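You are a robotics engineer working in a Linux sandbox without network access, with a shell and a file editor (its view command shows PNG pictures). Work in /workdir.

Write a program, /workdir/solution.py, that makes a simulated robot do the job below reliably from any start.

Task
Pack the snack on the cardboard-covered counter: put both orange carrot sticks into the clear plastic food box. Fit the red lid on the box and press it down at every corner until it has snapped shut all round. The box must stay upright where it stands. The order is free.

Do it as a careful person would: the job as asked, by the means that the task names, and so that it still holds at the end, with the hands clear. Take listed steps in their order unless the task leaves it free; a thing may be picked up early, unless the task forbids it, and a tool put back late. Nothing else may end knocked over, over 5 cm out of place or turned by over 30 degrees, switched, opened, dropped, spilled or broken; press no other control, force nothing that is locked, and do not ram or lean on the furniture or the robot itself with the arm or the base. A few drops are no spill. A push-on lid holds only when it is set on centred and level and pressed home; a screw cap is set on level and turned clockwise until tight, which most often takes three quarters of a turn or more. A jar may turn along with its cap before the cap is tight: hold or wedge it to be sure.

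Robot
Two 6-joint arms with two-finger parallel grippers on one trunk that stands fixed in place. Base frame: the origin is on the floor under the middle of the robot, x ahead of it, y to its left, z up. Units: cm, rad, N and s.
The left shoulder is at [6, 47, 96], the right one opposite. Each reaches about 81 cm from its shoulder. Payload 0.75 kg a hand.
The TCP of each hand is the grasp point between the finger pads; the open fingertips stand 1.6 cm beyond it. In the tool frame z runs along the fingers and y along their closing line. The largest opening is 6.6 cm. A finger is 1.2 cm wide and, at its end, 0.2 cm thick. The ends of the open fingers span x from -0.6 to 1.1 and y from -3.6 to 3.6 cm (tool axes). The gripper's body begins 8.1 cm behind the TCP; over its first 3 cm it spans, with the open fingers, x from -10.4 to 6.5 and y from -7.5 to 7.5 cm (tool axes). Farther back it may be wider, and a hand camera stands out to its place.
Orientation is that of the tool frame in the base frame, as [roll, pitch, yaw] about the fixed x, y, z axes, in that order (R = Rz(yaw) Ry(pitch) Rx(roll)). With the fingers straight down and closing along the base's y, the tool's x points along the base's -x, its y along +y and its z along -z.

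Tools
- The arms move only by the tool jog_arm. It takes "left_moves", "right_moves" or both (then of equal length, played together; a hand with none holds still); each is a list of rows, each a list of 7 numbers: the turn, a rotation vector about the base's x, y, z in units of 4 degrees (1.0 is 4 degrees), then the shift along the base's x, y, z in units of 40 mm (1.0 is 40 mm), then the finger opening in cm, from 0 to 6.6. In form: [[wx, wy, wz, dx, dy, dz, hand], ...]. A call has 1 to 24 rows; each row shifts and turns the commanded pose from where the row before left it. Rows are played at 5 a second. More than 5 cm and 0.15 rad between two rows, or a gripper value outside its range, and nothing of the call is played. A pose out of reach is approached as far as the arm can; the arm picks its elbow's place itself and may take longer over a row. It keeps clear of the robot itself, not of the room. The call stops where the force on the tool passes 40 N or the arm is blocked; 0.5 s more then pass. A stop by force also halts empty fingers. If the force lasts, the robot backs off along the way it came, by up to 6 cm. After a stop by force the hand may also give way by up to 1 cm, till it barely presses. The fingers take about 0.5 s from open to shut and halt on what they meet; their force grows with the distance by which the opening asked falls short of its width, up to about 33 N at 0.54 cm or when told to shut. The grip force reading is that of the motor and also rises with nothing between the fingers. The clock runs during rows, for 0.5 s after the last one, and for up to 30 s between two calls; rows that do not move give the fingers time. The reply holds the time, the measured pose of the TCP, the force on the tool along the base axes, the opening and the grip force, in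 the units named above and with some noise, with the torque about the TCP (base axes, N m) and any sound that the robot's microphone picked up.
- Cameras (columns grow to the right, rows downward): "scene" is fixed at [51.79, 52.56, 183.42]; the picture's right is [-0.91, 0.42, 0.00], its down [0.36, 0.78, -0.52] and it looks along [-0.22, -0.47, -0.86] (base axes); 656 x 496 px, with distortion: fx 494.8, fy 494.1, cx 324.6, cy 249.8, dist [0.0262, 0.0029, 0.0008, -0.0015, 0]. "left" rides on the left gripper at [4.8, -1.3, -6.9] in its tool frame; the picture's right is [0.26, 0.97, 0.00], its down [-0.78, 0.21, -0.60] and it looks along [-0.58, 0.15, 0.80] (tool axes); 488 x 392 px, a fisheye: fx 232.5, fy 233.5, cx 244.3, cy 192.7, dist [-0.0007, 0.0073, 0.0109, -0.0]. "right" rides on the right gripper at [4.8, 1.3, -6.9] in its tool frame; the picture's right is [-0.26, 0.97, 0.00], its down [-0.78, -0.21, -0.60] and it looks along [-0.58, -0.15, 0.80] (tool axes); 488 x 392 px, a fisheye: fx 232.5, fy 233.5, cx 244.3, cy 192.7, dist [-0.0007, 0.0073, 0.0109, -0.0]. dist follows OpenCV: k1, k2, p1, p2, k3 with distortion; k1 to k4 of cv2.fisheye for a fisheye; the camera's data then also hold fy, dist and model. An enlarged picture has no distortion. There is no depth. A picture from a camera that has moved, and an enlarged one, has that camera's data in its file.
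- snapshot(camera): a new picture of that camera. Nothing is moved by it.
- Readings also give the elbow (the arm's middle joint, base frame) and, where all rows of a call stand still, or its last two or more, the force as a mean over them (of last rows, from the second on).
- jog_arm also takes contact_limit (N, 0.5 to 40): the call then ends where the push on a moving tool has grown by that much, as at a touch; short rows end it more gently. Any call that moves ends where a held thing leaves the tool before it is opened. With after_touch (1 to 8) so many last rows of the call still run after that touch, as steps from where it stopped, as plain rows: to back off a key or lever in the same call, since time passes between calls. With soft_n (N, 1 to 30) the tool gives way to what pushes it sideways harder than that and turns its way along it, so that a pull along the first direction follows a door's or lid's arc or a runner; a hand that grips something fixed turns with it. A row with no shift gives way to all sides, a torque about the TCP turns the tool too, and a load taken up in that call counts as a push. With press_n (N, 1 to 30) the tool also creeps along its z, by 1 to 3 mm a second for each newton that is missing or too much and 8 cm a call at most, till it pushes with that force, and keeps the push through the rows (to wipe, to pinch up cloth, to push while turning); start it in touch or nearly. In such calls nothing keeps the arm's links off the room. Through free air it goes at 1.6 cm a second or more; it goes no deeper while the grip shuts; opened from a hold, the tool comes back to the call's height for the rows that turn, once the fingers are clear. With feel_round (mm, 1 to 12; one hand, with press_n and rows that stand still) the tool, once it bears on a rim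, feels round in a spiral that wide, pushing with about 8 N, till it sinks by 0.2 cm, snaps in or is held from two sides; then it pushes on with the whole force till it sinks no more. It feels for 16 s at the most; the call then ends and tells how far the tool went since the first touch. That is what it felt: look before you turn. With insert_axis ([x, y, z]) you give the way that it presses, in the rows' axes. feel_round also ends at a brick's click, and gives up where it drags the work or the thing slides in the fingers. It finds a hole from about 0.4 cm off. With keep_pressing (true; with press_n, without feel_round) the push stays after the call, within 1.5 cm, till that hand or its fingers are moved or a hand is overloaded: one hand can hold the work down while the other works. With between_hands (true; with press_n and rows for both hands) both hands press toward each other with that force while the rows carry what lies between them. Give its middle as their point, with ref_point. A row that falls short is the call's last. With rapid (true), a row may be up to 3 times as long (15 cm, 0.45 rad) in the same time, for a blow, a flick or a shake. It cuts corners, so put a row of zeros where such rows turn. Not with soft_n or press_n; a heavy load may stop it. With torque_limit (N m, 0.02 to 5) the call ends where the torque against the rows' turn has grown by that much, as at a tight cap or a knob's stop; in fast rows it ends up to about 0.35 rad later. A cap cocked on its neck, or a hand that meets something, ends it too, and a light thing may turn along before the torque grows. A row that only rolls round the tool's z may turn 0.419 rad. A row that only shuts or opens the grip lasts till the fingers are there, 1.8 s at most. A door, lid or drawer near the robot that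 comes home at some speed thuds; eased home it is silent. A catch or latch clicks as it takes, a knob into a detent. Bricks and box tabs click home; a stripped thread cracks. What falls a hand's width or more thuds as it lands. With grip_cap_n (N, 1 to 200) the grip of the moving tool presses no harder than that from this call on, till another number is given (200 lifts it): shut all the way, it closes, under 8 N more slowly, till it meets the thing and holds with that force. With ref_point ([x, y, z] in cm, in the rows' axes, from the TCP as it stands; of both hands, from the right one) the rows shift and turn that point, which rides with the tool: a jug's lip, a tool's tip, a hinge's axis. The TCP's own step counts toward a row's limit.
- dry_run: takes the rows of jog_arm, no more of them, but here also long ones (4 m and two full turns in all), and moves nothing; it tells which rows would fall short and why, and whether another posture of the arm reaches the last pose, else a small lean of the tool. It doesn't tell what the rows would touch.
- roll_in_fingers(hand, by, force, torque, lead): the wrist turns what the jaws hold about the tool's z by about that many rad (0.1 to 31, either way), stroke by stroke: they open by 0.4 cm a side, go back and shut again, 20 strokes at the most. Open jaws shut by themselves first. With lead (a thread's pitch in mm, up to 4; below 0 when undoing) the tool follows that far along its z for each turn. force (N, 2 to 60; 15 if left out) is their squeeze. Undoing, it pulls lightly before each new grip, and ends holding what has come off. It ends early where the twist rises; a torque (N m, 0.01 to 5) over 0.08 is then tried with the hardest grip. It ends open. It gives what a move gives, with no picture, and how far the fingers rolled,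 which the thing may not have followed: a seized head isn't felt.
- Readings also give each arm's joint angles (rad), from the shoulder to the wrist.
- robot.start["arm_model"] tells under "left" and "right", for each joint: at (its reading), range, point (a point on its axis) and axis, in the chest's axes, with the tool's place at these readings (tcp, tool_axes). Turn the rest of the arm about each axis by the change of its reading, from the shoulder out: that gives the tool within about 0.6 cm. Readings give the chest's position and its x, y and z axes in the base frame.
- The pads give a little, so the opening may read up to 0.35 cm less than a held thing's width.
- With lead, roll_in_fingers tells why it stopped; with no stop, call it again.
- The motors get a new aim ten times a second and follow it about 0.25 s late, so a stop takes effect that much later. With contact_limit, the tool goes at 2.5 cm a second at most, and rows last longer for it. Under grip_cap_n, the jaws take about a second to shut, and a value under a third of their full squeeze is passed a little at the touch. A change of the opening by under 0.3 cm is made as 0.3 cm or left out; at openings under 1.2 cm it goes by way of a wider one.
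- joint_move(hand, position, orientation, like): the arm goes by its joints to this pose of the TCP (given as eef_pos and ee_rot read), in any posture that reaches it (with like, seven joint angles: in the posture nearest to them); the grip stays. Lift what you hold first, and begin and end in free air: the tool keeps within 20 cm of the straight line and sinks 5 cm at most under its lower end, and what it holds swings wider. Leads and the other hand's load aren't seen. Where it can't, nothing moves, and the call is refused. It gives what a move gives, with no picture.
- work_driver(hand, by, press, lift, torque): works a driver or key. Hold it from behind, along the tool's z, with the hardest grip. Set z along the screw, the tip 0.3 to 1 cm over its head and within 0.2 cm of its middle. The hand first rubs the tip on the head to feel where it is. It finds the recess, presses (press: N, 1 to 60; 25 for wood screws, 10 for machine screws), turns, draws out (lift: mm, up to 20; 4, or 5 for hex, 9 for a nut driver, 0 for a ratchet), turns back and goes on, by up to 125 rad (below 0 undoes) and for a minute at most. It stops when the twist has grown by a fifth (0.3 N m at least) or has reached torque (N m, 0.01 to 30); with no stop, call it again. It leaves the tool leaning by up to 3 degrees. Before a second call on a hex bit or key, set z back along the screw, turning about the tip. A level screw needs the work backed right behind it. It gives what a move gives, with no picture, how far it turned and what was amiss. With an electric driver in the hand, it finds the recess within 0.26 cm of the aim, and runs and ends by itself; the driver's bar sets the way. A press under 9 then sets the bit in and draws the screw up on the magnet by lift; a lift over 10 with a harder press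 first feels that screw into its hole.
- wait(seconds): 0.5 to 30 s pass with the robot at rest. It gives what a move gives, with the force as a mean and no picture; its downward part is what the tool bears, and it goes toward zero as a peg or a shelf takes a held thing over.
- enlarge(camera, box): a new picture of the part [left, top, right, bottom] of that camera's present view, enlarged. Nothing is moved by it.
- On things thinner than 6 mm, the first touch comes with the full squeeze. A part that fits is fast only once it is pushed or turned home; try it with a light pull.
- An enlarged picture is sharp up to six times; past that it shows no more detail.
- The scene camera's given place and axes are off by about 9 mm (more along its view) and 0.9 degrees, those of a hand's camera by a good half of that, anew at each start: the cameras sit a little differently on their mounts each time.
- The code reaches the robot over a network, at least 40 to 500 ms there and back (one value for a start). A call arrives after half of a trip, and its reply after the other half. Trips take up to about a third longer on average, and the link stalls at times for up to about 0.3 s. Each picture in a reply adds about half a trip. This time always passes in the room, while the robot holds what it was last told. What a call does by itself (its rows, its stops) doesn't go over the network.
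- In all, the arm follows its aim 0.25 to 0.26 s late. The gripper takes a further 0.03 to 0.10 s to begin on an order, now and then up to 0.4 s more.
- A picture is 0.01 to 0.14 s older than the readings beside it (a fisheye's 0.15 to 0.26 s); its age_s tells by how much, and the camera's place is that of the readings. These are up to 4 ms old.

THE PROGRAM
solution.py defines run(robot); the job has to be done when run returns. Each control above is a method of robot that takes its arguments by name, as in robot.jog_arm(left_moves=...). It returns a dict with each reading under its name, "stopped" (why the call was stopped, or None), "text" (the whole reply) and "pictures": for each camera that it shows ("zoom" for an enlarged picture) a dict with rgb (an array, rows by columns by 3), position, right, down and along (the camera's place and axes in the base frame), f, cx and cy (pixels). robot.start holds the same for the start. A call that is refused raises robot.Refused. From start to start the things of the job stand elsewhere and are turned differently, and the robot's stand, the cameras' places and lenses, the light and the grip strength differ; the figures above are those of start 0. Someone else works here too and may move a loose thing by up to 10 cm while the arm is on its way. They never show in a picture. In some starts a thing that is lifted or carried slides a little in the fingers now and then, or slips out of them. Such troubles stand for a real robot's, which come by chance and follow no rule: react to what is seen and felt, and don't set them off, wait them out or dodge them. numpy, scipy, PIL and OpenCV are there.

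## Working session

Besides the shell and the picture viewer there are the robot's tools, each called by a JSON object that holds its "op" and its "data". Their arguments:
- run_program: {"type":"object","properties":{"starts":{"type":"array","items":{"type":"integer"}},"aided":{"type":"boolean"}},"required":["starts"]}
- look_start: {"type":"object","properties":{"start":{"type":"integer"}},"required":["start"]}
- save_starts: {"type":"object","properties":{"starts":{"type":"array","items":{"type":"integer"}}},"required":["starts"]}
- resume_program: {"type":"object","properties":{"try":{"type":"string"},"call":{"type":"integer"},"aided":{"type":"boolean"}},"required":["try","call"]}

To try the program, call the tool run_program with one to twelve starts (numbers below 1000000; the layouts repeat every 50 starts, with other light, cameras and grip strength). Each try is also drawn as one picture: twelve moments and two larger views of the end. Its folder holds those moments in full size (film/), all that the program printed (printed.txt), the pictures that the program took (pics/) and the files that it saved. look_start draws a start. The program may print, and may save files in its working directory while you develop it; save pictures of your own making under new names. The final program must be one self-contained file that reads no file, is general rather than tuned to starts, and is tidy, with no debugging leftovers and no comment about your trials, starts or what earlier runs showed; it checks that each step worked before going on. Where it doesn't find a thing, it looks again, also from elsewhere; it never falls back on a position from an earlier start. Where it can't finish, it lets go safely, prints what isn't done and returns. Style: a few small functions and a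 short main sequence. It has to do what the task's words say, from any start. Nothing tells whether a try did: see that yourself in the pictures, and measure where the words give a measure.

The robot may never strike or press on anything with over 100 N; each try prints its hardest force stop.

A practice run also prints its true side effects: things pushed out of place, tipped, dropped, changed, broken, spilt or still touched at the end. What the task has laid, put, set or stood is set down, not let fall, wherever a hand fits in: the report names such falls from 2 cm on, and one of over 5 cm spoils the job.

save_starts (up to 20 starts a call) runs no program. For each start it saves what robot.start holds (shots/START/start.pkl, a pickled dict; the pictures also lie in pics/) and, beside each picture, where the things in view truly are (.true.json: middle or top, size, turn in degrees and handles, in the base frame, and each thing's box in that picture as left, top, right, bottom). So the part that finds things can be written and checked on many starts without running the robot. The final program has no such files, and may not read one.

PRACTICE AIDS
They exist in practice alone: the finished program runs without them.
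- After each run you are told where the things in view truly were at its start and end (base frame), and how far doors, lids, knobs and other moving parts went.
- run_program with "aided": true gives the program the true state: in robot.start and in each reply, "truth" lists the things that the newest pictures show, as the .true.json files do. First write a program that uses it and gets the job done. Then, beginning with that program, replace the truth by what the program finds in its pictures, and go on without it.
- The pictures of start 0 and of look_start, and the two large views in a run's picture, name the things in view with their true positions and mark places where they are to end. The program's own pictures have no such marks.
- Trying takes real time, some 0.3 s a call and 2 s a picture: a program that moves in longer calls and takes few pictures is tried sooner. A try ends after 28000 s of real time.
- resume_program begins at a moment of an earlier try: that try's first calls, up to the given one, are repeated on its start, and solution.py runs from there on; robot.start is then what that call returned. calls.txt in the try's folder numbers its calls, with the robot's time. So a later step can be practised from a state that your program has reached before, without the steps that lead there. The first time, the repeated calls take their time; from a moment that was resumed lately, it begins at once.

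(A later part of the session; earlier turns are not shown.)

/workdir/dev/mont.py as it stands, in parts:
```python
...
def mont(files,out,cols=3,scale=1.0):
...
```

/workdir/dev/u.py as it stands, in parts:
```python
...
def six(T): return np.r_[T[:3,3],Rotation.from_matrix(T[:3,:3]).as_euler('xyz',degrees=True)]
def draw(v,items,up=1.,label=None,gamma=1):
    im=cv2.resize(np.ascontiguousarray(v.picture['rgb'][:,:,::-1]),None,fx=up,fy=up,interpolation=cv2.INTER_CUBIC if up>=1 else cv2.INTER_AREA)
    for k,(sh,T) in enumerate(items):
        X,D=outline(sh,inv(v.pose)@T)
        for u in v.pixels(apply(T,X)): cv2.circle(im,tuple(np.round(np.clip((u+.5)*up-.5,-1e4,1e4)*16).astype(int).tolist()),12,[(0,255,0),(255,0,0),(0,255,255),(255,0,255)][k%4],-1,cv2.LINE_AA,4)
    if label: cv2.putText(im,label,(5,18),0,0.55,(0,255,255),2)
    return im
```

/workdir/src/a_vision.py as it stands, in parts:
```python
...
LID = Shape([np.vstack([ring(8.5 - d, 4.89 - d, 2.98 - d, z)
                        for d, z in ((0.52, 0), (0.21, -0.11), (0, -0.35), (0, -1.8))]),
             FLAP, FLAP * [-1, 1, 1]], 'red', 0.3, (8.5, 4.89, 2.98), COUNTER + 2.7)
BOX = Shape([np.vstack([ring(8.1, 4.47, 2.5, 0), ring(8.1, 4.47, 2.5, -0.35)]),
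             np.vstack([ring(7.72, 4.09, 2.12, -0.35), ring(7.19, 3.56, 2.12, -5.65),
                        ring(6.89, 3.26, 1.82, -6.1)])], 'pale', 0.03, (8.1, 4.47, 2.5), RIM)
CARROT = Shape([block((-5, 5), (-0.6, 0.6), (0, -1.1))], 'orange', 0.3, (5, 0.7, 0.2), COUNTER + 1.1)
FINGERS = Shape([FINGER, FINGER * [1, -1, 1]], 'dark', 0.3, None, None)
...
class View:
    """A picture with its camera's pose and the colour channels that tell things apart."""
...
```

```bash
cd /workdir && cat > dev/res.py <<'E'
import glob,sys,numpy as np
rows=[]
for f in sorted(glob.glob(f'runs/{sys.argv[1]}_start*/out.txt')):
    for l in open(f):
        if l.startswith('RES'):
            d=eval(l[4:]); d['s']=f.split('start')[1].split('/')[0]; rows.append(d)
rows.sort(key=lambda d:(abs(d['P']['swing']),d['P']['depth']+d['pre'][2]))
for d in rows:
    P=d['P']; z=lambda t:'%4.1f/%2d'%(t[0][2]-93.3,t[0][4]) if t else '-'
    print('%2s l%2d s%3d a%d f%3d dep %.2f asd %.2f'%(d['s'],P['lean'],P['swing'],P['along'],P['flip']//180,P['depth']+d['pre'][2],P['aside']-d['pre'][1]*(1 if P['flip']==0 else -1)),'o %.2f %.2f %.2f'%d['o'],z(d['t1']),z(d['t3']),d['s3'] and ' '.join('%.1f'%x for x in d['s3'][1:5]), 'slid' if d['s3'] and np.abs(np.subtract(d['s3'],d['s2'])*[10,10,10,1,1,1]).max()>1.5 else '')
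E
python3 dev/res.py 014
```

```text
 9 l48 s  0 a3 f  1 dep 0.14 asd 0.59 o 0.00 0.00 0.00  0.0/ 0  0.0/ 0 None 
 2 l56 s  0 a3 f  1 dep 0.17 asd 0.94 o 1.93 1.91 1.91  0.1/ 1  3.9/ 2 0.2 -0.1 -2.0 -0.4 
12 l48 s  0 a0 f  0 dep 0.24 asd 0.90 o 0.00 0.00 0.00  0.0/ 0  0.0/ 0 None 
12 l48 s  0 a0 f  1 dep 0.24 asd 0.77 o 0.00 0.00 0.00  0.0/ 0  0.0/ 0 None 
 6 l48 s  0 a3 f  0 dep 0.25 asd 0.61 o 1.93 1.93 1.93  0.2/ 3  3.8/ 3 0.3 0.0 -3.0 -0.5 
 9 l56 s  0 a3 f  0 dep 0.31 asd 0.95 o 1.92 1.92 1.92  0.1/ 1  3.7/ 2 0.1 -0.1 -0.1 -0.3 
 6 l56 s  0 a0 f  0 dep 0.33 asd 1.20 o 2.00 1.95 1.95  0.3/ 6  3.2/ 3 -0.2 0.0 4.7 -0.8 
 5 l48 s  0 a0 f  1 dep 0.35 asd 0.70 o 1.90 1.90 1.90  0.2/ 3  4.1/ 2 0.4 0.1 -2.8 -0.5 
 8 l48 s  0 a3 f  1 dep 0.35 asd 0.97 o 1.90 1.90 1.90  0.1/ 1  3.7/ 2 0.1 0.0 -1.4 -0.5 
 9 l56 s  0 a0 f  1 dep 0.35 asd 1.28 o 1.92 1.92 1.92  0.2/ 3  3.7/ 2 -0.2 0.2 2.8 0.5 
 1 l48 s  0 a0 f  1 dep 0.37 asd 0.84 o 1.93 1.93 1.93  0.1/ 1  4.1/ 1 0.3 0.3 -1.3 0.1 
11 l48 s  0 a0 f  1 dep 0.37 asd 1.16 o 1.18 1.18 1.13  1.9/37  5.7/41 -1.3 1.9 39.3 0.2 slid
 4 l56 s  0 a0 f  1 dep 0.37 asd 1.13 o 2.04 1.96 1.96  0.4/10  2.9/ 5 -0.1 0.2 3.5 2.3 
 7 l48 s  0 a0 f  1 dep 0.38 asd 1.15 o 1.27 1.18 1.18  1.4/30  5.2/36 -1.1 1.7 34.9 -0.1 
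 0 l52 s  0 a3 f  1 dep 0.39 asd 0.58 o 1.92 1.92 1.92  0.2/ 3  3.9/ 4 0.5 -0.1 -3.9 -0.5 
11 l56 s  0 a3 f  1 dep 0.42 asd 0.94 o 1.91 1.91 1.91  0.1/ 2  3.6/ 2 0.1 -0.0 -2.1 -0.2 
 2 l56 s  0 a3 f  1 dep 0.42 asd 0.52 o 1.93 1.93 1.91  0.2/ 5  2.6/ 1 0.1 0.2 -4.7 0.1 slid
 7 l56 s  0 a0 f  1 dep 0.42 asd 0.64 o 1.92 1.92 1.90  0.3/ 2  4.0/ 3 0.6 -0.0 -3.3 2.8 
11 l52 s  0 a0 f  1 dep 0.43 asd 1.26 o 1.93 1.91 1.89  0.2/ 4  3.9/ 6 -0.1 0.3 6.4 0.5 slid
 6 l52 s  0 a0 f  1 dep 0.43 asd 0.97 o 1.95 1.95 1.95  0.1/ 1  4.2/ 2 0.2 -0.1 -1.7 0.1 
11 l56 s  0 a0 f  1 dep 0.44 asd 0.72 o 1.91 1.91 1.91  0.1/ 2  4.1/ 3 0.2 0.2 -3.3 0.4 
 5 l56 s  0 a3 f  1 dep 0.44 asd 1.21 o 1.92 1.92 1.92  0.1/ 1  3.8/ 1 0.1 0.3 0.7 0.2 
 8 l48 s  0 a3 f  1 dep 0.47 asd 0.99 o 1.90 1.90 1.90  0.1/ 0  4.0/ 1 0.1 0.1 -1.4 0.0 
11 l52 s  0 a0 f  1 dep 0.48 asd 1.23 o 1.91 1.91 1.91  0.1/ 2  3.5/ 1 -0.1 0.0 1.7 0.1 
 6 l52 s  0 a0 f  0 dep 0.49 asd 1.22 o 1.97 1.95 1.95  0.1/ 3  3.2/ 0 -0.1 -0.2 0.8 0.7 
 6 l48 s  0 a3 f  0 dep 0.49 asd 1.01 o 1.93 1.93 1.93  0.0/ 0  3.9/ 0 -0.1 0.1 -0.9 0.3 
 5 l48 s  0 a3 f  1 dep 0.50 asd 0.95 o 1.90 1.90 1.90  0.1/ 1  4.2/ 1 0.1 0.1 -1.8 -0.2 
12 l52 s  0 a3 f  0 dep 0.51 asd 0.83 o 1.92 1.92 1.92  0.2/ 2  4.1/ 1 -1.2 2.4 23.0 3.7 slid
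 4 l48 s  0 a3 f  1 dep 0.54 asd 0.74 o 1.10 1.10 1.10  2.7/46  6.5/46 -1.0 2.4 45.1 0.8 slid
 4 l52 s  0 a0 f  1 dep 0.57 asd 1.03 o 1.10 1.10 1.10  2.6/52  6.4/52 1.0 0.2 7.3 11.8 slid
 7 l52 s  0 a0 f  1 dep 0.58 asd 0.93 o 1.93 1.93 1.92  0.1/ 2  3.8/ 3 0.2 -0.1 -2.7 -0.2 
 5 l56 s  0 a0 f  1 dep 0.62 asd 1.16 o 2.00 1.92 1.92  0.0/ 0  2.7/ 4 0.0 -0.4 -3.4 0.0 slid
 0 l56 s  0 a0 f  0 dep 0.63 asd 1.05 o 2.01 1.92 1.92  0.1/ 2  1.3/ 5 0.1 -0.5 -2.9 1.3 
 2 l48 s  0 a0 f  1 dep 0.63 asd 0.71 o 1.94 1.93 1.93  0.1/ 2  4.0/ 3 0.3 0.2 -2.5 -0.3 
 7 l48 s  0 a3 f  1 dep 0.63 asd 0.61 o 1.90 1.90 1.90  0.1/ 0  3.7/ 1 0.6 -0.0 -0.7 0.6 
 8 l56 s  0 a0 f  1 dep 0.66 asd 0.68 o 1.90 1.90 1.25  0.2/ 3  2.1/43 -0.6 -0.4 -13.4 -5.9 slid
 4 l48 s  0 a3 f  1 dep 0.66 asd 1.05 o 1.10 1.08 1.08  2.6/50  6.2/50 -1.1 2.2 47.7 -0.1 slid
12 l56 s  0 a0 f  1 dep 0.72 asd 0.92 o 0.00 0.00 0.00  0.0/ 0  0.0/ 0 None 
 8 l52 s  0 a0 f  0 dep 0.72 asd 0.70 o 1.94 1.94 1.94  0.2/ 3  3.7/ 4 0.4 -0.1 -3.5 -1.0 
12 l52 s  0 a0 f  1 dep 0.73 asd 1.07 o 1.97 1.92 1.92  0.1/ 1  3.7/ 3 0.2 -0.2 -3.2 0.3 
 5 l52 s  0 a0 f  1 dep 0.73 asd 1.04 o 2.03 1.92 1.92  0.1/ 2  3.4/ 6 0.1 -0.2 -5.7 -1.4 slid
 7 l52 s  0 a0 f  1 dep 0.75 asd 0.88 o 1.95 1.93 1.93  0.1/ 0  3.6/ 2 0.3 -0.2 -2.6 1.0 
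 5 l48 s  0 a3 f  1 dep 0.76 asd 1.00 o 1.90 1.90 1.90  0.0/ 0  3.8/ 0 0.3 -0.1 -0.5 -0.5 
 9 l52 s  0 a0 f  1 dep 0.79 asd 1.04 o 2.03 1.92 1.92  0.1/ 1  3.3/ 9 0.1 -0.5 -8.6 -0.0 
 9 l48 s  0 a0 f  1 dep 0.81 asd 1.10 o 2.11 1.92 1.92  0.0/ 0  3.0/10 0.3 -0.7 -10.1 -0.3 
 2 l48 s  0 a3 f  1 dep 0.87 asd 0.56 o 1.95 1.64 1.64  0.1/ 1  1.6/25 -0.5 1.1 24.3 -3.3 slid
11 l52 s  0 a3 f  1 dep 0.88 asd 0.86 o 2.10 1.91 1.91  0.1/ 2  3.6/ 8 0.4 -0.3 -8.0 0.1 
11 l52 s  0 a3 f  1 dep 0.88 asd 0.91 o 2.18 1.76 1.45  0.1/ 1  1.8/36 -1.2 1.3 9.4 -9.6 slid
 4 l52 s  0 a3 f  1 dep 0.88 asd 0.85 o 1.92 1.92 1.92  0.3/ 5  4.3/ 6 0.5 0.4 3.8 0.6 
 4 l52 s  0 a3 f  1 dep 0.90 asd 1.09 o 1.48 1.18 1.18  0.9/24  4.9/39 -0.8 1.6 39.3 0.3 slid
12 l56 s  0 a3 f  1 dep 0.90 asd 0.78 o 0.00 0.00 0.00  0.0/ 0  0.0/ 0 None 
 5 l48 s  0 a3 f  1 dep 0.91 asd 0.67 o 2.11 1.92 1.92  0.2/ 4  3.6/ 9 0.5 -0.5 -9.8 -0.6 
 1 l52 s  0 a0 f  1 dep 0.92 asd 0.85 o 1.96 1.93 1.93  0.2/ 4  3.5/ 6 0.4 -0.2 -6.1 -0.2 
 4 l52 s  0 a0 f  1 dep 0.92 asd 0.80 o 1.92 1.92 1.92  0.2/ 4  4.1/ 5 0.4 0.4 2.2 1.1 
 4 l52 s  0 a3 f  1 dep 1.02 asd 1.03 o 1.56 1.20 1.18  0.9/23  4.1/39 -0.7 1.5 39.1 0.2 
12 l52 s  0 a0 f  1 dep 1.15 asd 0.85 o 2.19 1.46 1.38  0.1/ 1  2.0/40 -0.6 1.1 0.8 -3.0 slid
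12 l48 s  0 a3 f  1 dep 1.30 asd 1.22 o 1.22 1.22 1.22  1.0/25  4.6/25 -0.4 0.8 24.9 0.2 
 8 l56 s 15 a0 f  1 dep 0.05 asd 0.82 o 1.90 1.90 1.90  0.1/ 2  3.7/ 3 0.7 -0.0 -2.5 0.4 
 2 l56 s 15 a3 f  1 dep 0.18 asd 1.25 o 0.00 0.00 0.00  0.0/ 0  0.0/ 0 None 
 7 l48 s-15 a0 f  1 dep 0.29 asd 1.01 o 1.90 1.90 1.90  0.2/ 3  4.1/ 3 0.1 0.2 1.3 0.4 
 8 l56 s-15 a0 f  0 dep 0.30 asd 0.73 o 1.90 1.90 1.90  0.1/ 2  4.1/ 2 0.3 0.1 -1.4 -0.8 
12 l48 s 15 a3 f  1 dep 0.34 asd 1.00 o 0.00 0.00 0.00  0.0/ 0  0.0/ 0 None 
 6 l48 s 15 a0 f  0 dep 0.35 asd 1.34 o 1.11 1.11 1.11  2.6/50  6.5/49 -0.1 0.7 8.0 -10.1 slid
 1 l52 s-15 a0 f  1 dep 0.37 asd 0.95 o 1.93 1.93 1.93  0.1/ 1  3.9/ 1 0.1 -0.0 -1.3 -0.1 
 8 l56 s-15 a0 f  0 dep 0.37 asd 0.69 o 1.90 1.90 1.90  0.1/ 3  4.2/ 3 0.3 0.1 -1.9 -0.9 
 6 l56 s 15 a0 f  0 dep 0.43 asd 0.49 o 1.93 1.93 1.93  0.2/ 4  3.9/ 4 0.3 -0.1 -4.3 0.1 
 2 l52 s-15 a0 f  1 dep 0.49 asd 0.99 o 1.94 1.93 1.93  0.1/ 1  4.0/ 1 0.2 0.1 -0.8 0.6 
12 l56 s-15 a0 f  1 dep 0.50 asd 1.00 o 0.00 0.00 0.00  0.0/ 0  0.0/ 0 None 
 1 l56 s-15 a0 f  0 dep 0.55 asd 1.08 o 1.93 1.93 1.93  0.1/ 0  4.0/ 0 -0.1 0.2 -0.3 -0.3 
 3 l48 s 15 a0 f  1 dep 0.58 asd 1.09 o 1.93 1.93 1.93  0.1/ 1  4.1/ 2 0.2 0.1 1.5 1.5 
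12 l56 s-15 a0 f  1 dep 0.59 asd 1.05 o 0.00 0.00 0.00  0.0/ 0  0.0/ 0 None 
 2 l56 s-15 a3 f  1 dep 0.67 asd 0.93 o 1.95 1.95 1.91  0.3/ 6  3.7/ 7 0.3 0.4 6.3 -0.4 slid
 8 l48 s 15 a0 f  1 dep 0.68 asd 1.20 o 2.05 1.94 1.90  0.0/ 0  3.2/ 1 0.2 -0.4 0.0 2.0 slid
 7 l56 s-15 a3 f  0 dep 0.69 asd 0.90 o 1.93 1.93 1.92  0.1/ 2  3.1/ 0 0.2 0.0 -0.3 0.2 
 5 l52 s 15 a0 f  1 dep 0.70 asd 1.19 o 2.00 1.92 1.92  0.0/ 0  2.8/ 4 0.1 -0.4 -3.0 1.1 slid
 9 l52 s 15 a0 f  1 dep 0.71 asd 0.76 o 1.94 1.94 1.92  0.2/ 3  3.2/ 8 0.5 -0.3 -7.9 -0.2 slid
 7 l56 s-15 a0 f  1 dep 0.72 asd 0.75 o 1.90 1.90 1.90  0.2/ 5  3.8/ 4 0.5 0.4 2.4 -0.4 
11 l48 s 15 a0 f  1 dep 0.75 asd 0.84 o 1.95 1.62 1.60  0.1/ 1  1.4/26 -0.5 1.1 16.0 -8.2 slid
 6 l48 s-15 a0 f  0 dep 0.92 asd 0.98 o 2.28 1.95 1.95  0.0/ 0  2.0/10 -0.1 -0.9 -10.5 0.5 
 2 l56 s-15 a0 f  1 dep 0.97 asd 0.65 o 1.94 1.93 1.93  0.1/ 2  3.7/ 4 0.3 -0.0 -6.3 -0.4 
 7 l52 s-15 a3 f  1 dep 0.98 asd 0.52 o 1.95 1.93 1.93  0.1/ 1  3.9/ 3 0.1 0.1 -0.5 0.5 
 9 l56 s 15 a0 f  1 dep 1.18 asd 0.78 o 2.20 1.88 1.52  0.0/ 0  1.4/31 -0.6 0.6 3.4 -5.8 slid
 3 l56 s 25 a0 f  1 dep 0.06 asd 1.33 o 1.93 1.93 1.93  0.2/ 2  5.4/48 0.9 0.1 0.4 0.4 slid
 4 l56 s 25 a3 f  1 dep 0.33 asd 0.86 o 0.00 0.00 0.00  0.0/ 0  0.0/ 0 None 
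 5 l48 s 25 a0 f  1 dep 0.36 asd 0.97 o 1.90 1.90 1.90  0.1/ 1  4.4/ 0 0.1 0.1 -1.5 -0.2 
11 l52 s 25 a0 f  1 dep 0.45 asd 0.86 o 0.00 0.00 0.00  0.0/ 0  0.0/ 0 None 
11 l48 s 25 a0 f  0 dep 0.50 asd 1.02 o 0.00 0.00 0.00  0.0/ 0  0.0/ 0 None 
 8 l56 s 25 a0 f  0 dep 0.54 asd 1.11 o 1.94 1.94 1.94  0.1/ 2  2.3/ 2 -0.1 -0.2 0.4 1.3 
 6 l56 s 25 a0 f  0 dep 0.56 asd 1.01 o 1.93 1.93 1.93  0.1/ 1  3.7/ 1 0.1 -0.0 -0.7 -0.3 
 9 l56 s 25 a0 f  1 dep 0.56 asd 1.12 o 1.94 1.94 1.92  0.0/ 0  2.6/ 3 -0.1 -0.2 -1.0 0.5 slid
 4 l52 s 25 a0 f  1 dep 0.63 asd 1.21 o 1.28 1.10 1.10  1.4/30  5.6/46 -1.2 1.9 47.6 0.1 slid
 6 l52 s 25 a3 f  1 dep 0.64 asd 0.96 o 1.95 1.95 1.95  0.1/ 1  4.3/ 2 0.1 -0.0 -1.6 0.1 
 5 l48 s 25 a0 f  1 dep 0.73 asd 1.28 o 1.98 1.92 1.92  0.0/ 0  3.3/ 2 0.1 -0.4 -2.2 1.2 
 2 l56 s 25 a0 f  1 dep 0.89 asd 0.71 o 1.93 1.93 1.90  0.1/ 0  3.7/ 5 0.8 -0.2 -3.7 3.5 slid
 9 l48 s 25 a3 f  1 dep 0.91 asd 1.18 o 2.05 1.94 1.92  0.0/ 0  1.8/ 8 0.0 -0.6 -5.0 1.1 
 5 l56 s 25 a0 f  1 dep 0.92 asd 1.30 o 0.00 0.00 0.00  0.0/ 0  0.0/ 0 None 
 3 l52 s 25 a0 f  1 dep 1.05 asd 0.85 o 2.34 1.61 1.50  0.0/ 0  2.5/36 -0.2 0.1 -5.5 -1.3 slid
 6 l48 s 25 a3 f  0 dep 1.06 asd 0.83 o 2.44 1.95 1.93  0.0/ 0  1.7/13 -0.1 -0.7 -13.8 1.3 
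11 l48 s 25 a0 f  1 dep 1.09 asd 0.87 o 2.10 1.93 1.91  0.0/ 0  2.4/ 8 0.5 -0.8 -7.1 2.0 
```

```bash
cd /workdir && ls dev runs | head -120; for f in dev/e1.py dev/e2.py dev/e3.py dev/e4.py; do echo "## $f"; cat $f | cut -c1-220 | head -60; done
```

```text
dev:
B.pkl
calib.py
e1.py
e2.py
e3.py
e4.py
e5.py
e6.py
e7.py
e8.py
e9.py
fake.py
lay.py
lib0.py
lib1.py
mont.py
reach.py
res.py
show.py
t1.py
t2.py
t3.py
t4.py
t5.py
t6.py
t7.py
t8.py
u.py
vis0.py

runs:
003_start10
004_start10
005_start10
006_start10
007_start10
008_start10
009_start10
009_start22
009_start4
010_start10
011_start10
011_start20
011_start22
011_start4
012_start0
012_start1
012_start10
012_start11
012_start2
012_start3
012_start4
012_start5
012_start6
012_start7
012_start8
012_start9
013_start10
014_start0
014_start1
014_start11
014_start12
014_start2
014_start3
014_start4
014_start5
014_start6
014_start7
014_start8
014_start9
## dev/e1.py
def run(robot):
    A=Arm(robot,'right'); L=Arm(robot,'left')
    lid=np.array(thing(robot.start,'lid')[0]['centre']); box=np.array(thing(robot.start,'food box')[0]['centre'])
    L.to([30,35,116],DOWN)
    r=A.to(lid+[-4,0,14],DOWN); print(r['text'])
    A.to(lid+[-4,0,14],DOWN); A.to(lid+[-4,0,14],DOWN)
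    robot.snapshot(camera='right')
    A.to(lid+[-8,0,4],DOWN); A.to(lid+[-8,0,4],DOWN)
    robot.snapshot(camera='right')
    A.to(lid+[-8,-10,6],DOWN)
    A.to(lid+[-2,-13,3],rz(80)@DOWN); A.to(lid+[-2,-13,3],rz(80)@DOWN)
    robot.snapshot(camera='right')
    A.to(lid+[-2,-13,15],rz(30)@DOWN)
    A.to(box+[-2,0,14],DOWN);A.to(box+[-2,0,14],DOWN)
    robot.snapshot(camera='right')
    A.to(box+[-2,0,14],ry(30)@DOWN);A.to(box+[-2,0,14],ry(30)@DOWN)
    robot.snapshot(camera='right')
## dev/e2.py
def run(robot):
    A=Arm(robot,'right'); L=Arm(robot,'left')
    lid=np.array(thing(robot.start,'lid')[0]['centre']); box=np.array(thing(robot.start,'food box')[0]['centre'])
    L.to([30,35,116],DOWN)
    R=rz(90)@DOWN
    A.to(lid+[0,0,8],R,grip=0)
    for dx,dy in ((0,-12),(0,0),(-2,0),(-3,0),(-3.6,0),(-4.2,0),(-4.7,0),(3,0),(3.6,0),(4.2,0),(4.7,0)):
        p=lid+[dx,dy,4]
        A.by(p-A.p,Rot.from_matrix(R@A.R.T).as_rotvec()); A.by(p-A.p)
        p0=A.p.copy();f0=A.f.copy()
        r=A.by([0,0,-6],step=0.3,contact_limit=6)
        print(dx,dy,'from',p0,f0,'to',A.p,A.f,r['stopped'],r['t'])
        if dx in (0,-4.2): 
            r=robot.snapshot(camera='scene');print(thing(r,'lid'))
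            robot.snapshot(camera='right')
        A.by([0,0,2.5])
    print(r['text'])
## dev/e3.py
def show(robot,tag,cam='scene'):
    r=robot.snapshot(camera=cam); t=thing(r,'lid'); print(tag,[(x['centre'],x['yaw'],x['tilt'],x['foot_top_z']) for x in t]); return t[0] if t else None
def run(robot):
    A=Arm(robot,'right'); L=Arm(robot,'left')
    lid=np.array(thing(robot.start,'lid')[0]['centre']); box=np.array(thing(robot.start,'food box')[0]['centre'])
    L.to([30,35,116],DOWN)
    R=rz(90)@DOWN
    p=lid+[-4.2,0,0]
    A.to(p+[0,0,8],R,grip=3.2);A.to(p+[0,0,4.5],R);A.to(p+[0,0,4],R)
    robot.snapshot(camera='right')
    A.to(p+[0,0,2.0],R,step=0.4)
    show(robot,'down');robot.snapshot(camera='right')
    for g in (2,1.5,1.0,0):
        r=A.by(grip=g,still=3);print(g,A.p,A.f,A.opening,r['right_finger_force'])
        show(robot,'shut')
    robot.snapshot(camera='right')
    r=A.by([0,0,3],step=0.5);print(A.p,A.f,A.opening,r['right_finger_force'],r['stopped'])
    show(robot,'up');robot.snapshot(camera='right')
    r=A.by([0,0,5],step=1);print(A.p,A.f,A.opening,r['right_finger_force'],r['stopped'])
    t=show(robot,'up');robot.snapshot(camera='right')
    robot.enlarge(camera='scene',box=[60,180,260,340])
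    robot.wait(seconds=10); show(robot,'wait')
## dev/e4.py
def show(robot,tag,cam='scene'):
    r=robot.snapshot(camera=cam); t=thing(r,'lid'); print(tag,[(x['centre'],x['yaw'],x['tilt'],x['foot_top_z']) for x in t]); return t[0] if t else None
def run(robot):
    A=Arm(robot,'right'); L=Arm(robot,'left')
    lid=np.array(thing(robot.start,'lid')[0]['centre']); box=np.array(thing(robot.start,'food box')[0]['centre'])
    L.to([30,35,116],DOWN)
    R=rz(90)@DOWN
    A.to(lid+[0,0,8],R,grip=0)
    for dx,dy,z0 in ((0,-12,95),(0,0,97),(0,-7.9,97.5)):
        p=lid+[dx,dy,4]
        A.to(p,R); p[2]=z0; A.to(p,R)
        for i in range(12):
            r=A.by([0,0,-0.4],still=2)
            print(i,A.p,A.f,Rot.from_matrix(A.R@R.T).as_rotvec(degrees=True),r['stopped'])
            if abs(A.f[2])>22: break
        show(robot,'')
        A.by([0,0,6])
```

```bash
cd /workdir && cat dev/u.py; for s in 4 12; do echo "#### $s"; grep -E "mount|===|far|gap 0|gripped" runs/014_start$s/out.txt | cut -c1-200 | head -26; done
```

```text
import sys,pickle,time; sys.path[:0]=['/workdir/dev','/workdir/src']
from a_vision import *; from lay import layout; from mont import mont
np.set_printoptions(precision=2,suppress=True,linewidth=220)
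def err(T,t): return np.r_[T[:2,3]-t['centre'][:2],(heading(T)-t['yaw']+90)%180-90]
def six(T): return np.r_[T[:3,3],Rotation.from_matrix(T[:3,:3]).as_euler('xyz',degrees=True)]
def draw(v,items,up=1.,label=None,gamma=1):
    im=cv2.resize(np.ascontiguousarray(v.picture['rgb'][:,:,::-1]),None,fx=up,fy=up,interpolation=cv2.INTER_CUBIC if up>=1 else cv2.INTER_AREA)
    for k,(sh,T) in enumerate(items):
        X,D=outline(sh,inv(v.pose)@T)
        for u in v.pixels(apply(T,X)): cv2.circle(im,tuple(np.round(np.clip((u+.5)*up-.5,-1e4,1e4)*16).astype(int).tolist()),12,[(0,255,0),(255,0,0),(0,255,255),(255,0,255)][k%4],-1,cv2.LINE_AA,4)
    if label: cv2.putText(im,label,(5,18),0,0.55,(0,255,255),2)
    return im
#### 4
mount [  4.67   0.92  -6.86 -36.63   0.14 104.98] 0.6590909090909091
=== trial 0 {'lean': 56.0, 'swing': 0.0, 'along': 0.0, 'flip': 180, 'depth': 0.45, 'aside': 1.3} call 1
far [ 0.6   0.59 -0.46  0.    0.   -8.57] skew [ 6.94  2.49 -0.05] 0.6161137440758294
 gap 0 settle [-0.14 -0.22 -0.28] lid [ 0.63  0.94  0.04 -0.75  1.72 -9.75] 0.55 [(36.0, -22.0, 93.3, -90.0, 0)]
 gripped [-0.15 -0.17 -0.08  0.76 -0.4   0.43] 2.04 [(35.7, -22.0, 93.7, -90.0, 10)] 1.96 [(35.7, -23.1, 96.2, -93.0, 5)]
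=== trial 1 {'lean': 56.0, 'swing': -15.0, 'along': 3.0, 'flip': 180, 'depth': 1.1, 'aside': 1.3} call 30
far [ 0.63  0.43 -0.91  0.    0.   -7.47] skew [ 6.65  2.65 -0.06] 0.6553398058252428
=== trial 2 {'lean': 52.0, 'swing': 25.0, 'along': 0.0, 'flip': 180, 'depth': 0.75, 'aside': 1.3} call 44
far [ 0.83  1.12 -0.54  0.    0.   -0.  ] skew [3.83 0.48 0.88] 0.7663551401869159
 gap 0 settle [-0.01 -0.05 -0.2 ] lid [ 1.19  1.31  0.69  3.83  1.24 -1.  ] 0.49 [(35.7, -22.4, 93.4, -89.0, 1)]
 gripped [-0.18 -0.09 -0.12 -0.96 -0.1   0.25] 1.28 [(34.7, -22.4, 94.7, -88.0, 30)] 1.1 [(34.2, -22.7, 99.0, -88.0, 46)]
=== trial 3 {'lean': 52.0, 'swing': 0.0, 'along': 0.0, 'flip': 180, 'depth': 0.75, 'aside': 0.7} call 75
far [ 0.92  1.02 -0.12  0.    0.   -0.  ] skew [4.34 0.57 1.23] 0.680952380952381
 gap 0 settle [-0.01 -0.04  0.15] lid [ 1.12  0.51  0.28  1.93  0.57 -0.71] 0.53 [(35.8, -22.7, 93.3, -88.0, 0)]
 gripped [-0.13  0.1   0.17  0.06  0.09 -0.87] 1.92 [(35.7, -22.7, 93.5, -88.0, 4)] 1.92 [(35.9, -22.6, 97.7, -88.0, 5)]
=== trial 4 {'lean': 52.0, 'swing': 0.0, 'along': 3.0, 'flip': 180, 'depth': 0.9, 'aside': 1.3} call 103
far [ 0.92  1.01 -0.07 -0.    0.   -0.  ] skew [4.33 0.24 1.24] 0.8309178743961353
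 gap 0 settle [-0.05 -0.12 -0.23] lid [ 0.96  0.25  0.54  3.01 -0.3  -1.32] 0.64 [(34.9, -22.8, 93.4, -91.0, 2)]
 gripped [-0.06 -0.21 -0.   -1.08 -0.72  0.02] 1.48 [(34.3, -22.8, 94.2, -91.0, 24)] 1.18 [(34.0, -23.5, 98.1, -93.0, 39)]
=== trial 5 {'lean': 52.0, 'swing': 0.0, 'along': 3.0, 'flip': 180, 'depth': 1.1, 'aside': 1.3} call 131
far [ 1.07  0.97 -0.11 -0.    0.    0.  ] skew [4.32 0.33 0.8 ] 0.6794258373205742
 gap 0 settle [-0.14 -0.2  -0.31] lid [ 1.06  0.4   0.45  2.26 -0.2  -1.28] 0.62 [(36.0, -23.0, 93.4, -91.0, 1)]
 gripped [-0.17 -0.27 -0.08 -0.17 -0.94 -0.22] 1.56 [(35.6, -23.1, 94.2, -91.0, 23)] 1.2 [(35.2, -24.1, 97.5, -92.0, 38)]
=== trial 6 {'lean': 56.0, 'swing': 25.0, 'along': 3.0, 'flip': 180, 'depth': 0.6, 'aside': 1.0} call 160
far [ 0.8   1.16 -0.55 -0.    0.    0.  ] skew [3.9  0.96 1.33] 0.75
 gap 0 settle [-0.05  0.02 -0.19] lid [ 0.77  0.75  0.84  2.35  1.21 -0.75] 0.54 [(36.2, -22.9, 93.3, -89.0, 0)]
#### 12
mount [  4.36   1.74  -6.34 -36.44   0.04 104.76] 0.5795454545454546
=== trial 0 {'lean': 56.0, 'swing': 0.0, 'along': 3.0, 'flip': 180, 'depth': 1.1, 'aside': 0.7} call 1
far [  1.93   0.17  -1.76   0.     0.   -13.16] skew [ 1.96 -1.21 -0.01] 0.5471698113207547
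 gap 0 settle [-0.09  0.04 -0.03] lid [  2.9   -0.25  -0.4   -0.4    3.98 -13.36] 0.55 [(31.0, -17.0, 93.3, -90.0, 0)]
 gripped [-0.12  0.08 -0.2  -0.19  0.06 -0.97] 0.0 [(32.0, -16.5, 93.3, -86.0, 0)] 0.0 [(32.0, -16.5, 93.3, -86.0, 0)]
=== trial 1 {'lean': 56.0, 'swing': -15.0, 'along': 0.0, 'flip': 180, 'depth': 0.45, 'aside': 1.0} call 21
far [ 2.74 -1.13 -1.79  0.    0.   -7.16] skew [-0.83  0.34  0.05] 0.6057692307692307
 gap 0 settle [-0.01 -0.04 -0.03] lid [ 3.01 -0.99 -0.67 -0.89  1.8  -6.33] 0.56 [(32.0, -16.5, 93.3, -86.0, 0)]
 gripped [-0.04 -0.    0.05  0.37  0.62 -0.11] 0.0 [(33.9, -16.1, 93.3, -86.0, 0)] 0.0 [(33.9, -16.1, 93.3, -86.0, 0)]
=== trial 2 {'lean': 52.0, 'swing': 0.0, 'along': 0.0, 'flip': 180, 'depth': 0.75, 'aside': 1.0} call 43
far [ 2.38  0.45 -0.16  0.    0.    0.  ] skew [-2.5  -5.87  5.37] 0.6394230769230769
 gap 0 settle [ 0.1  -0.02 -0.01] lid [ 2.45  0.55 -0.17  2.93  0.92 -0.63] 0.50 [(33.9, -16.1, 93.3, -86.0, 0)]
 gripped [-0.03  0.07 -0.02 -0.58  0.07 -0.09] 1.97 [(34.1, -16.1, 93.4, -86.0, 1)] 1.92 [(34.2, -16.2, 97.4, -86.0, 3)]
=== trial 3 {'lean': 48.0, 'swing': 0.0, 'along': 0.0, 'flip': 180, 'depth': 0.45, 'aside': 1.0} call 72
far [ 1.68  0.21 -0.7   0.    0.   -0.  ] skew [-1.66 -4.62  5.82] 0.7427184466019418
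 gap 0 settle [-0.02 -0.1  -0.25] lid [ 2.2  -0.17 -0.34  2.57  0.89 -1.04] 0.51 [(30.3, -16.5, 93.3, -89.0, 0)]
 gripped [-0.09 -0.23 -0.21 -0.24 -0.49 -0.24] 0.0 [(32.0, -16.8, 93.3, -94.0, 0)] 0.0 [(32.0, -16.8, 93.3, -94.0, 0)]
=== trial 4 {'lean': 48.0, 'swing': 0.0, 'along': 0.0, 'flip': 0, 'depth': 0.3, 'aside': 1.0} call 93
far [ 1.34  0.36 -0.68 -0.    0.    0.  ] skew [-1.51 -3.98  5.86] 0.9428571428571428
 gap 0 settle [-0.05 -0.05 -0.05] lid [ 1.72  0.44 -0.45  0.78  1.37 -1.29] 0.55 [(32.0, -16.8, 93.3, -94.0, 0)]
 gripped [ 0.1   0.1  -0.06  0.08  0.2   0.11] 0.0 [(34.4, -17.0, 93.3, -95.0, 0)] 0.0 [(34.4, -17.0, 93.3, -95.0, 0)]
=== trial 5 {'lean': 48.0, 'swing': 15.0, 'along': 3.0, 'flip': 180, 'depth': 0.3, 'aside': 1.0} call 114
far [ 1.62  0.35 -0.87  0.    0.    0.  ] skew [-2.58 -4.73  5.83] 0.7264150943396226
 gap 0 settle [-0.03  0.03  0.04] lid [ 2.06  0.35 -0.24  2.66  0.55 -2.45] 0.57 [(34.4, -17.0, 93.3, -95.0, 0)]
 gripped [ 0.02  0.    0.04 -0.29 -0.1  -0.36] 0.0 [(35.9, -16.9, 93.3, -92.0, 0)] 0.0 [(35.9, -16.9, 93.3, -92.0, 0)]
=== trial 6 {'lean': 48.0, 'swing': 0.0, 'along': 3.0, 'flip': 180, 'depth': 0.75, 'aside': 1.3} call 138
```

```bash
cd /workdir && cat > dev/fits.py <<'E'
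from u import *
SH={'red':LID,'pale':BOX,'orange':CARROT,'dark':FINGERS}
def load(run): return pickle.load(open(f'/workdir/runs/{run}/log.pkl','rb'))
def views(e):
    out=[]
    for p,T in zip(e[2]['pictures'],e[2]['poses']):
        v=View(p); v.pose=T.copy(); out.append(v)
    return out
if __name__=='__main__':
    L=load(sys.argv[1]); F=[e for e in L if e[0]=='fit']
    ns=[int(a) for a in sys.argv[2].split(',')] if len(sys.argv)>2 else None
    if ns is None:
        for i,e in enumerate(F): print(i,e[1],e[2]['n'],six(e[3][0]),'%.2f'%e[3][1],e[2]['reach'])
    else:
        ims=[]
        for i in ns:
            e=F[i]
            for v in views(e):
                up=float(sys.argv[3]) if len(sys.argv)>3 else 1.3
                ims.append(draw(v,[(SH[e[1]],e[3][0])],up*488/v.picture['rgb'].shape[1],f'{i} n{e[2]["n"]} q{e[3][1]:.2f}'))
        mont(ims,int(sys.argv[4]) if len(sys.argv)>4 else 2,'/workdir/v/a.png') if False else None
        h=max(i.shape[0] for i in ims); w=max(i.shape[1] for i in ims); c=int(sys.argv[4]) if len(sys.argv)>4 else 2
        M=np.zeros((h*((len(ims)+c-1)//c),w*c,3),np.uint8)
        for k,i in enumerate(ims): M[k//c*h:k//c*h+i.shape[0],k%c*w:k%c*w+i.shape[1]]=i
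        cv2.imwrite('/workdir/v/a.png',M)
E
python3 dev/fits.py 014_start12 | sed -n 1,32p; python3 dev/fits.py 014_start4 | sed -n 14,34p
```

```text
0 dark 0 [ 29.68 -47.45 116.41 179.94  -0.3  179.59] 0.58 1.2
1 dark 0 [ 29.11  20.63 114.46 179.51  -0.25 179.82] 0.67 1.2
2 red 4 [  30.92  -19.34   92.23   -0.73   -2.18 -103.16] 0.55 1.2
3 red 4 [  30.87  -19.38   92.27   -0.9    -2.1  -103.03] 0.54 1.2
4 red 4 [  30.96  -19.3    92.19   -0.57   -2.25 -103.24] 0.55 1.2
5 red 7 [  30.54  -19.58   93.64    0.03    2.5  -103.  ] 0.54 1.0
6 red 10 [  30.48  -19.64   93.77   -0.66    3.1  -102.76] 0.55 0.5
7 red 17 [  30.75  -19.9    93.8    -0.4     3.98 -103.36] 0.55 0.5
8 red 24 [ 31.37 -18.74  92.46   1.38   2.9  -93.1 ] 0.60 1.2
9 red 24 [ 31.73 -18.55  92.32   0.68   0.97 -96.94] 0.55 1.2
10 red 24 [ 31.38 -18.74  92.46   1.39   2.87 -93.16] 0.61 1.2
11 red 29 [ 31.36 -20.08  93.18   0.34   1.1  -93.25] 0.63 1.0
12 red 32 [ 31.22 -19.64  93.51  -0.57   1.7  -92.65] 0.54 0.5
13 red 39 [ 31.23 -19.57  93.53  -0.89   1.8  -92.33] 0.56 0.5
14 red 46 [ 33.   -19.19  92.74  -6.25   1.52 -91.32] 0.64 1.2
15 red 46 [ 33.   -19.2   92.74  -6.25   1.54 -91.3 ] 0.63 1.2
16 red 46 [ 32.98 -19.21  92.75  -6.31   1.55 -91.29] 0.64 1.2
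17 red 50 [ 34.67 -18.35  94.     1.6    0.4  -85.98] 0.57 1.0
18 red 53 [ 34.64 -18.46  94.02   2.54   0.85 -86.59] 0.55 0.5
19 red 60 [ 34.62 -18.51  94.03   2.93   0.92 -86.63] 0.50 0.5
20 red 64 [ 34.81 -18.53  97.94  -0.62   1.16 -86.42] 0.65 2
21 red 68 [ 34.89 -18.71  97.46  -1.01   0.92 -86.29] 0.65 2
22 red 75 [ 30.82 -18.44  93.77   1.32  -0.73 -89.54] 0.75 1.2
23 red 75 [ 30.82 -18.44  93.77   1.32  -0.73 -89.54] 0.75 1.2
24 red 75 [ 30.82 -18.45  93.77   1.3   -0.7  -89.5 ] 0.74 1.2
25 red 79 [ 30.15 -18.53  93.89   1.7    0.06 -89.11] 0.48 1.0
26 red 82 [ 30.14 -18.64  93.89   2.31   0.5  -89.47] 0.49 0.5
27 red 89 [ 30.17 -18.7   93.86   2.57   0.89 -90.04] 0.51 0.5
28 red 97 [ 32.37 -18.19  93.68   0.65  -0.03 -94.05] 0.95 1.2
29 red 97 [ 32.37 -18.19  93.68   0.65  -0.03 -94.04] 0.94 1.2
30 red 97 [ 32.37 -18.19  93.68   0.64  -0.02 -94.04] 0.94 1.2
31 red 100 [ 32.25 -18.41  93.78   0.26   1.03 -95.04] 0.50 1.0
13 red 37 [ 35.07 -23.06  94.35  -0.76   0.64 -95.82] 0.59 1.0
14 red 40 [ 34.99 -23.05  94.53  -1.06   0.03 -95.28] 0.59 0.5
15 red 47 [ 36.03 -23.09  93.54  -2.17   2.82 -90.07] 0.77 1.2
16 red 47 [ 36.03 -23.09  93.54  -2.17   2.83 -90.07] 0.77 1.2
17 red 47 [ 36.03 -23.09  93.54  -2.16   2.82 -90.07] 0.77 1.2
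18 red 51 [ 36.01 -23.55  94.63   2.27   0.4  -89.62] 0.54 1.0
19 red 56 [ 36.41 -23.69  94.8    2.92   0.8  -89.8 ] 0.52 0.5
20 red 63 [ 36.53 -23.77  94.89   3.83   1.24 -90.  ] 0.49 0.5
21 red 67 [ 35.69 -23.36  99.47  36.15   0.25 -88.49] 0.39 2
22 red 71 [ 35.18 -23.57  99.58  49.06   0.08 -88.22] 0.53 2
23 red 78 [ 36.87 -23.76  94.1    0.09  -0.52 -88.34] 0.85 1.2
24 red 78 [ 36.87 -23.76  94.1    0.08  -0.48 -88.29] 0.85 1.2
25 red 78 [ 36.63 -23.48  94.1    2.23  -3.25 -94.6 ] 0.68 1.2
26 red 81 [ 36.4  -23.7   94.41   1.82   0.04 -88.32] 0.56 1.0
27 red 84 [ 36.38 -23.73  94.46   2.04   0.2  -88.45] 0.55 0.5
28 red 91 [ 36.35 -23.81  94.48   1.93   0.57 -88.71] 0.53 0.5
29 red 95 [ 36.9  -23.74  98.77   4.44   0.94 -87.76] 0.62 2
30 red 99 [ 36.92 -23.86  98.36   4.1    1.09 -87.34] 0.63 2
31 red 106 [ 35.94 -23.74  94.05  -0.33   0.04 -90.96] 0.83 1.2
32 red 106 [ 35.94 -23.74  94.05  -0.33   0.   -91.01] 0.84 1.2
33 red 106 [ 35.94 -23.75  94.05  -0.33   0.06 -90.93] 0.83 1.2
```

```bash
cd /workdir && python3 dev/fits.py 014_start12 2,14,22,27 1.5 2 && cp v/a.png v/b.png && python3 dev/fits.py 014_start4 15,20,23,28 1.5 2
```

```text
(no output)
```

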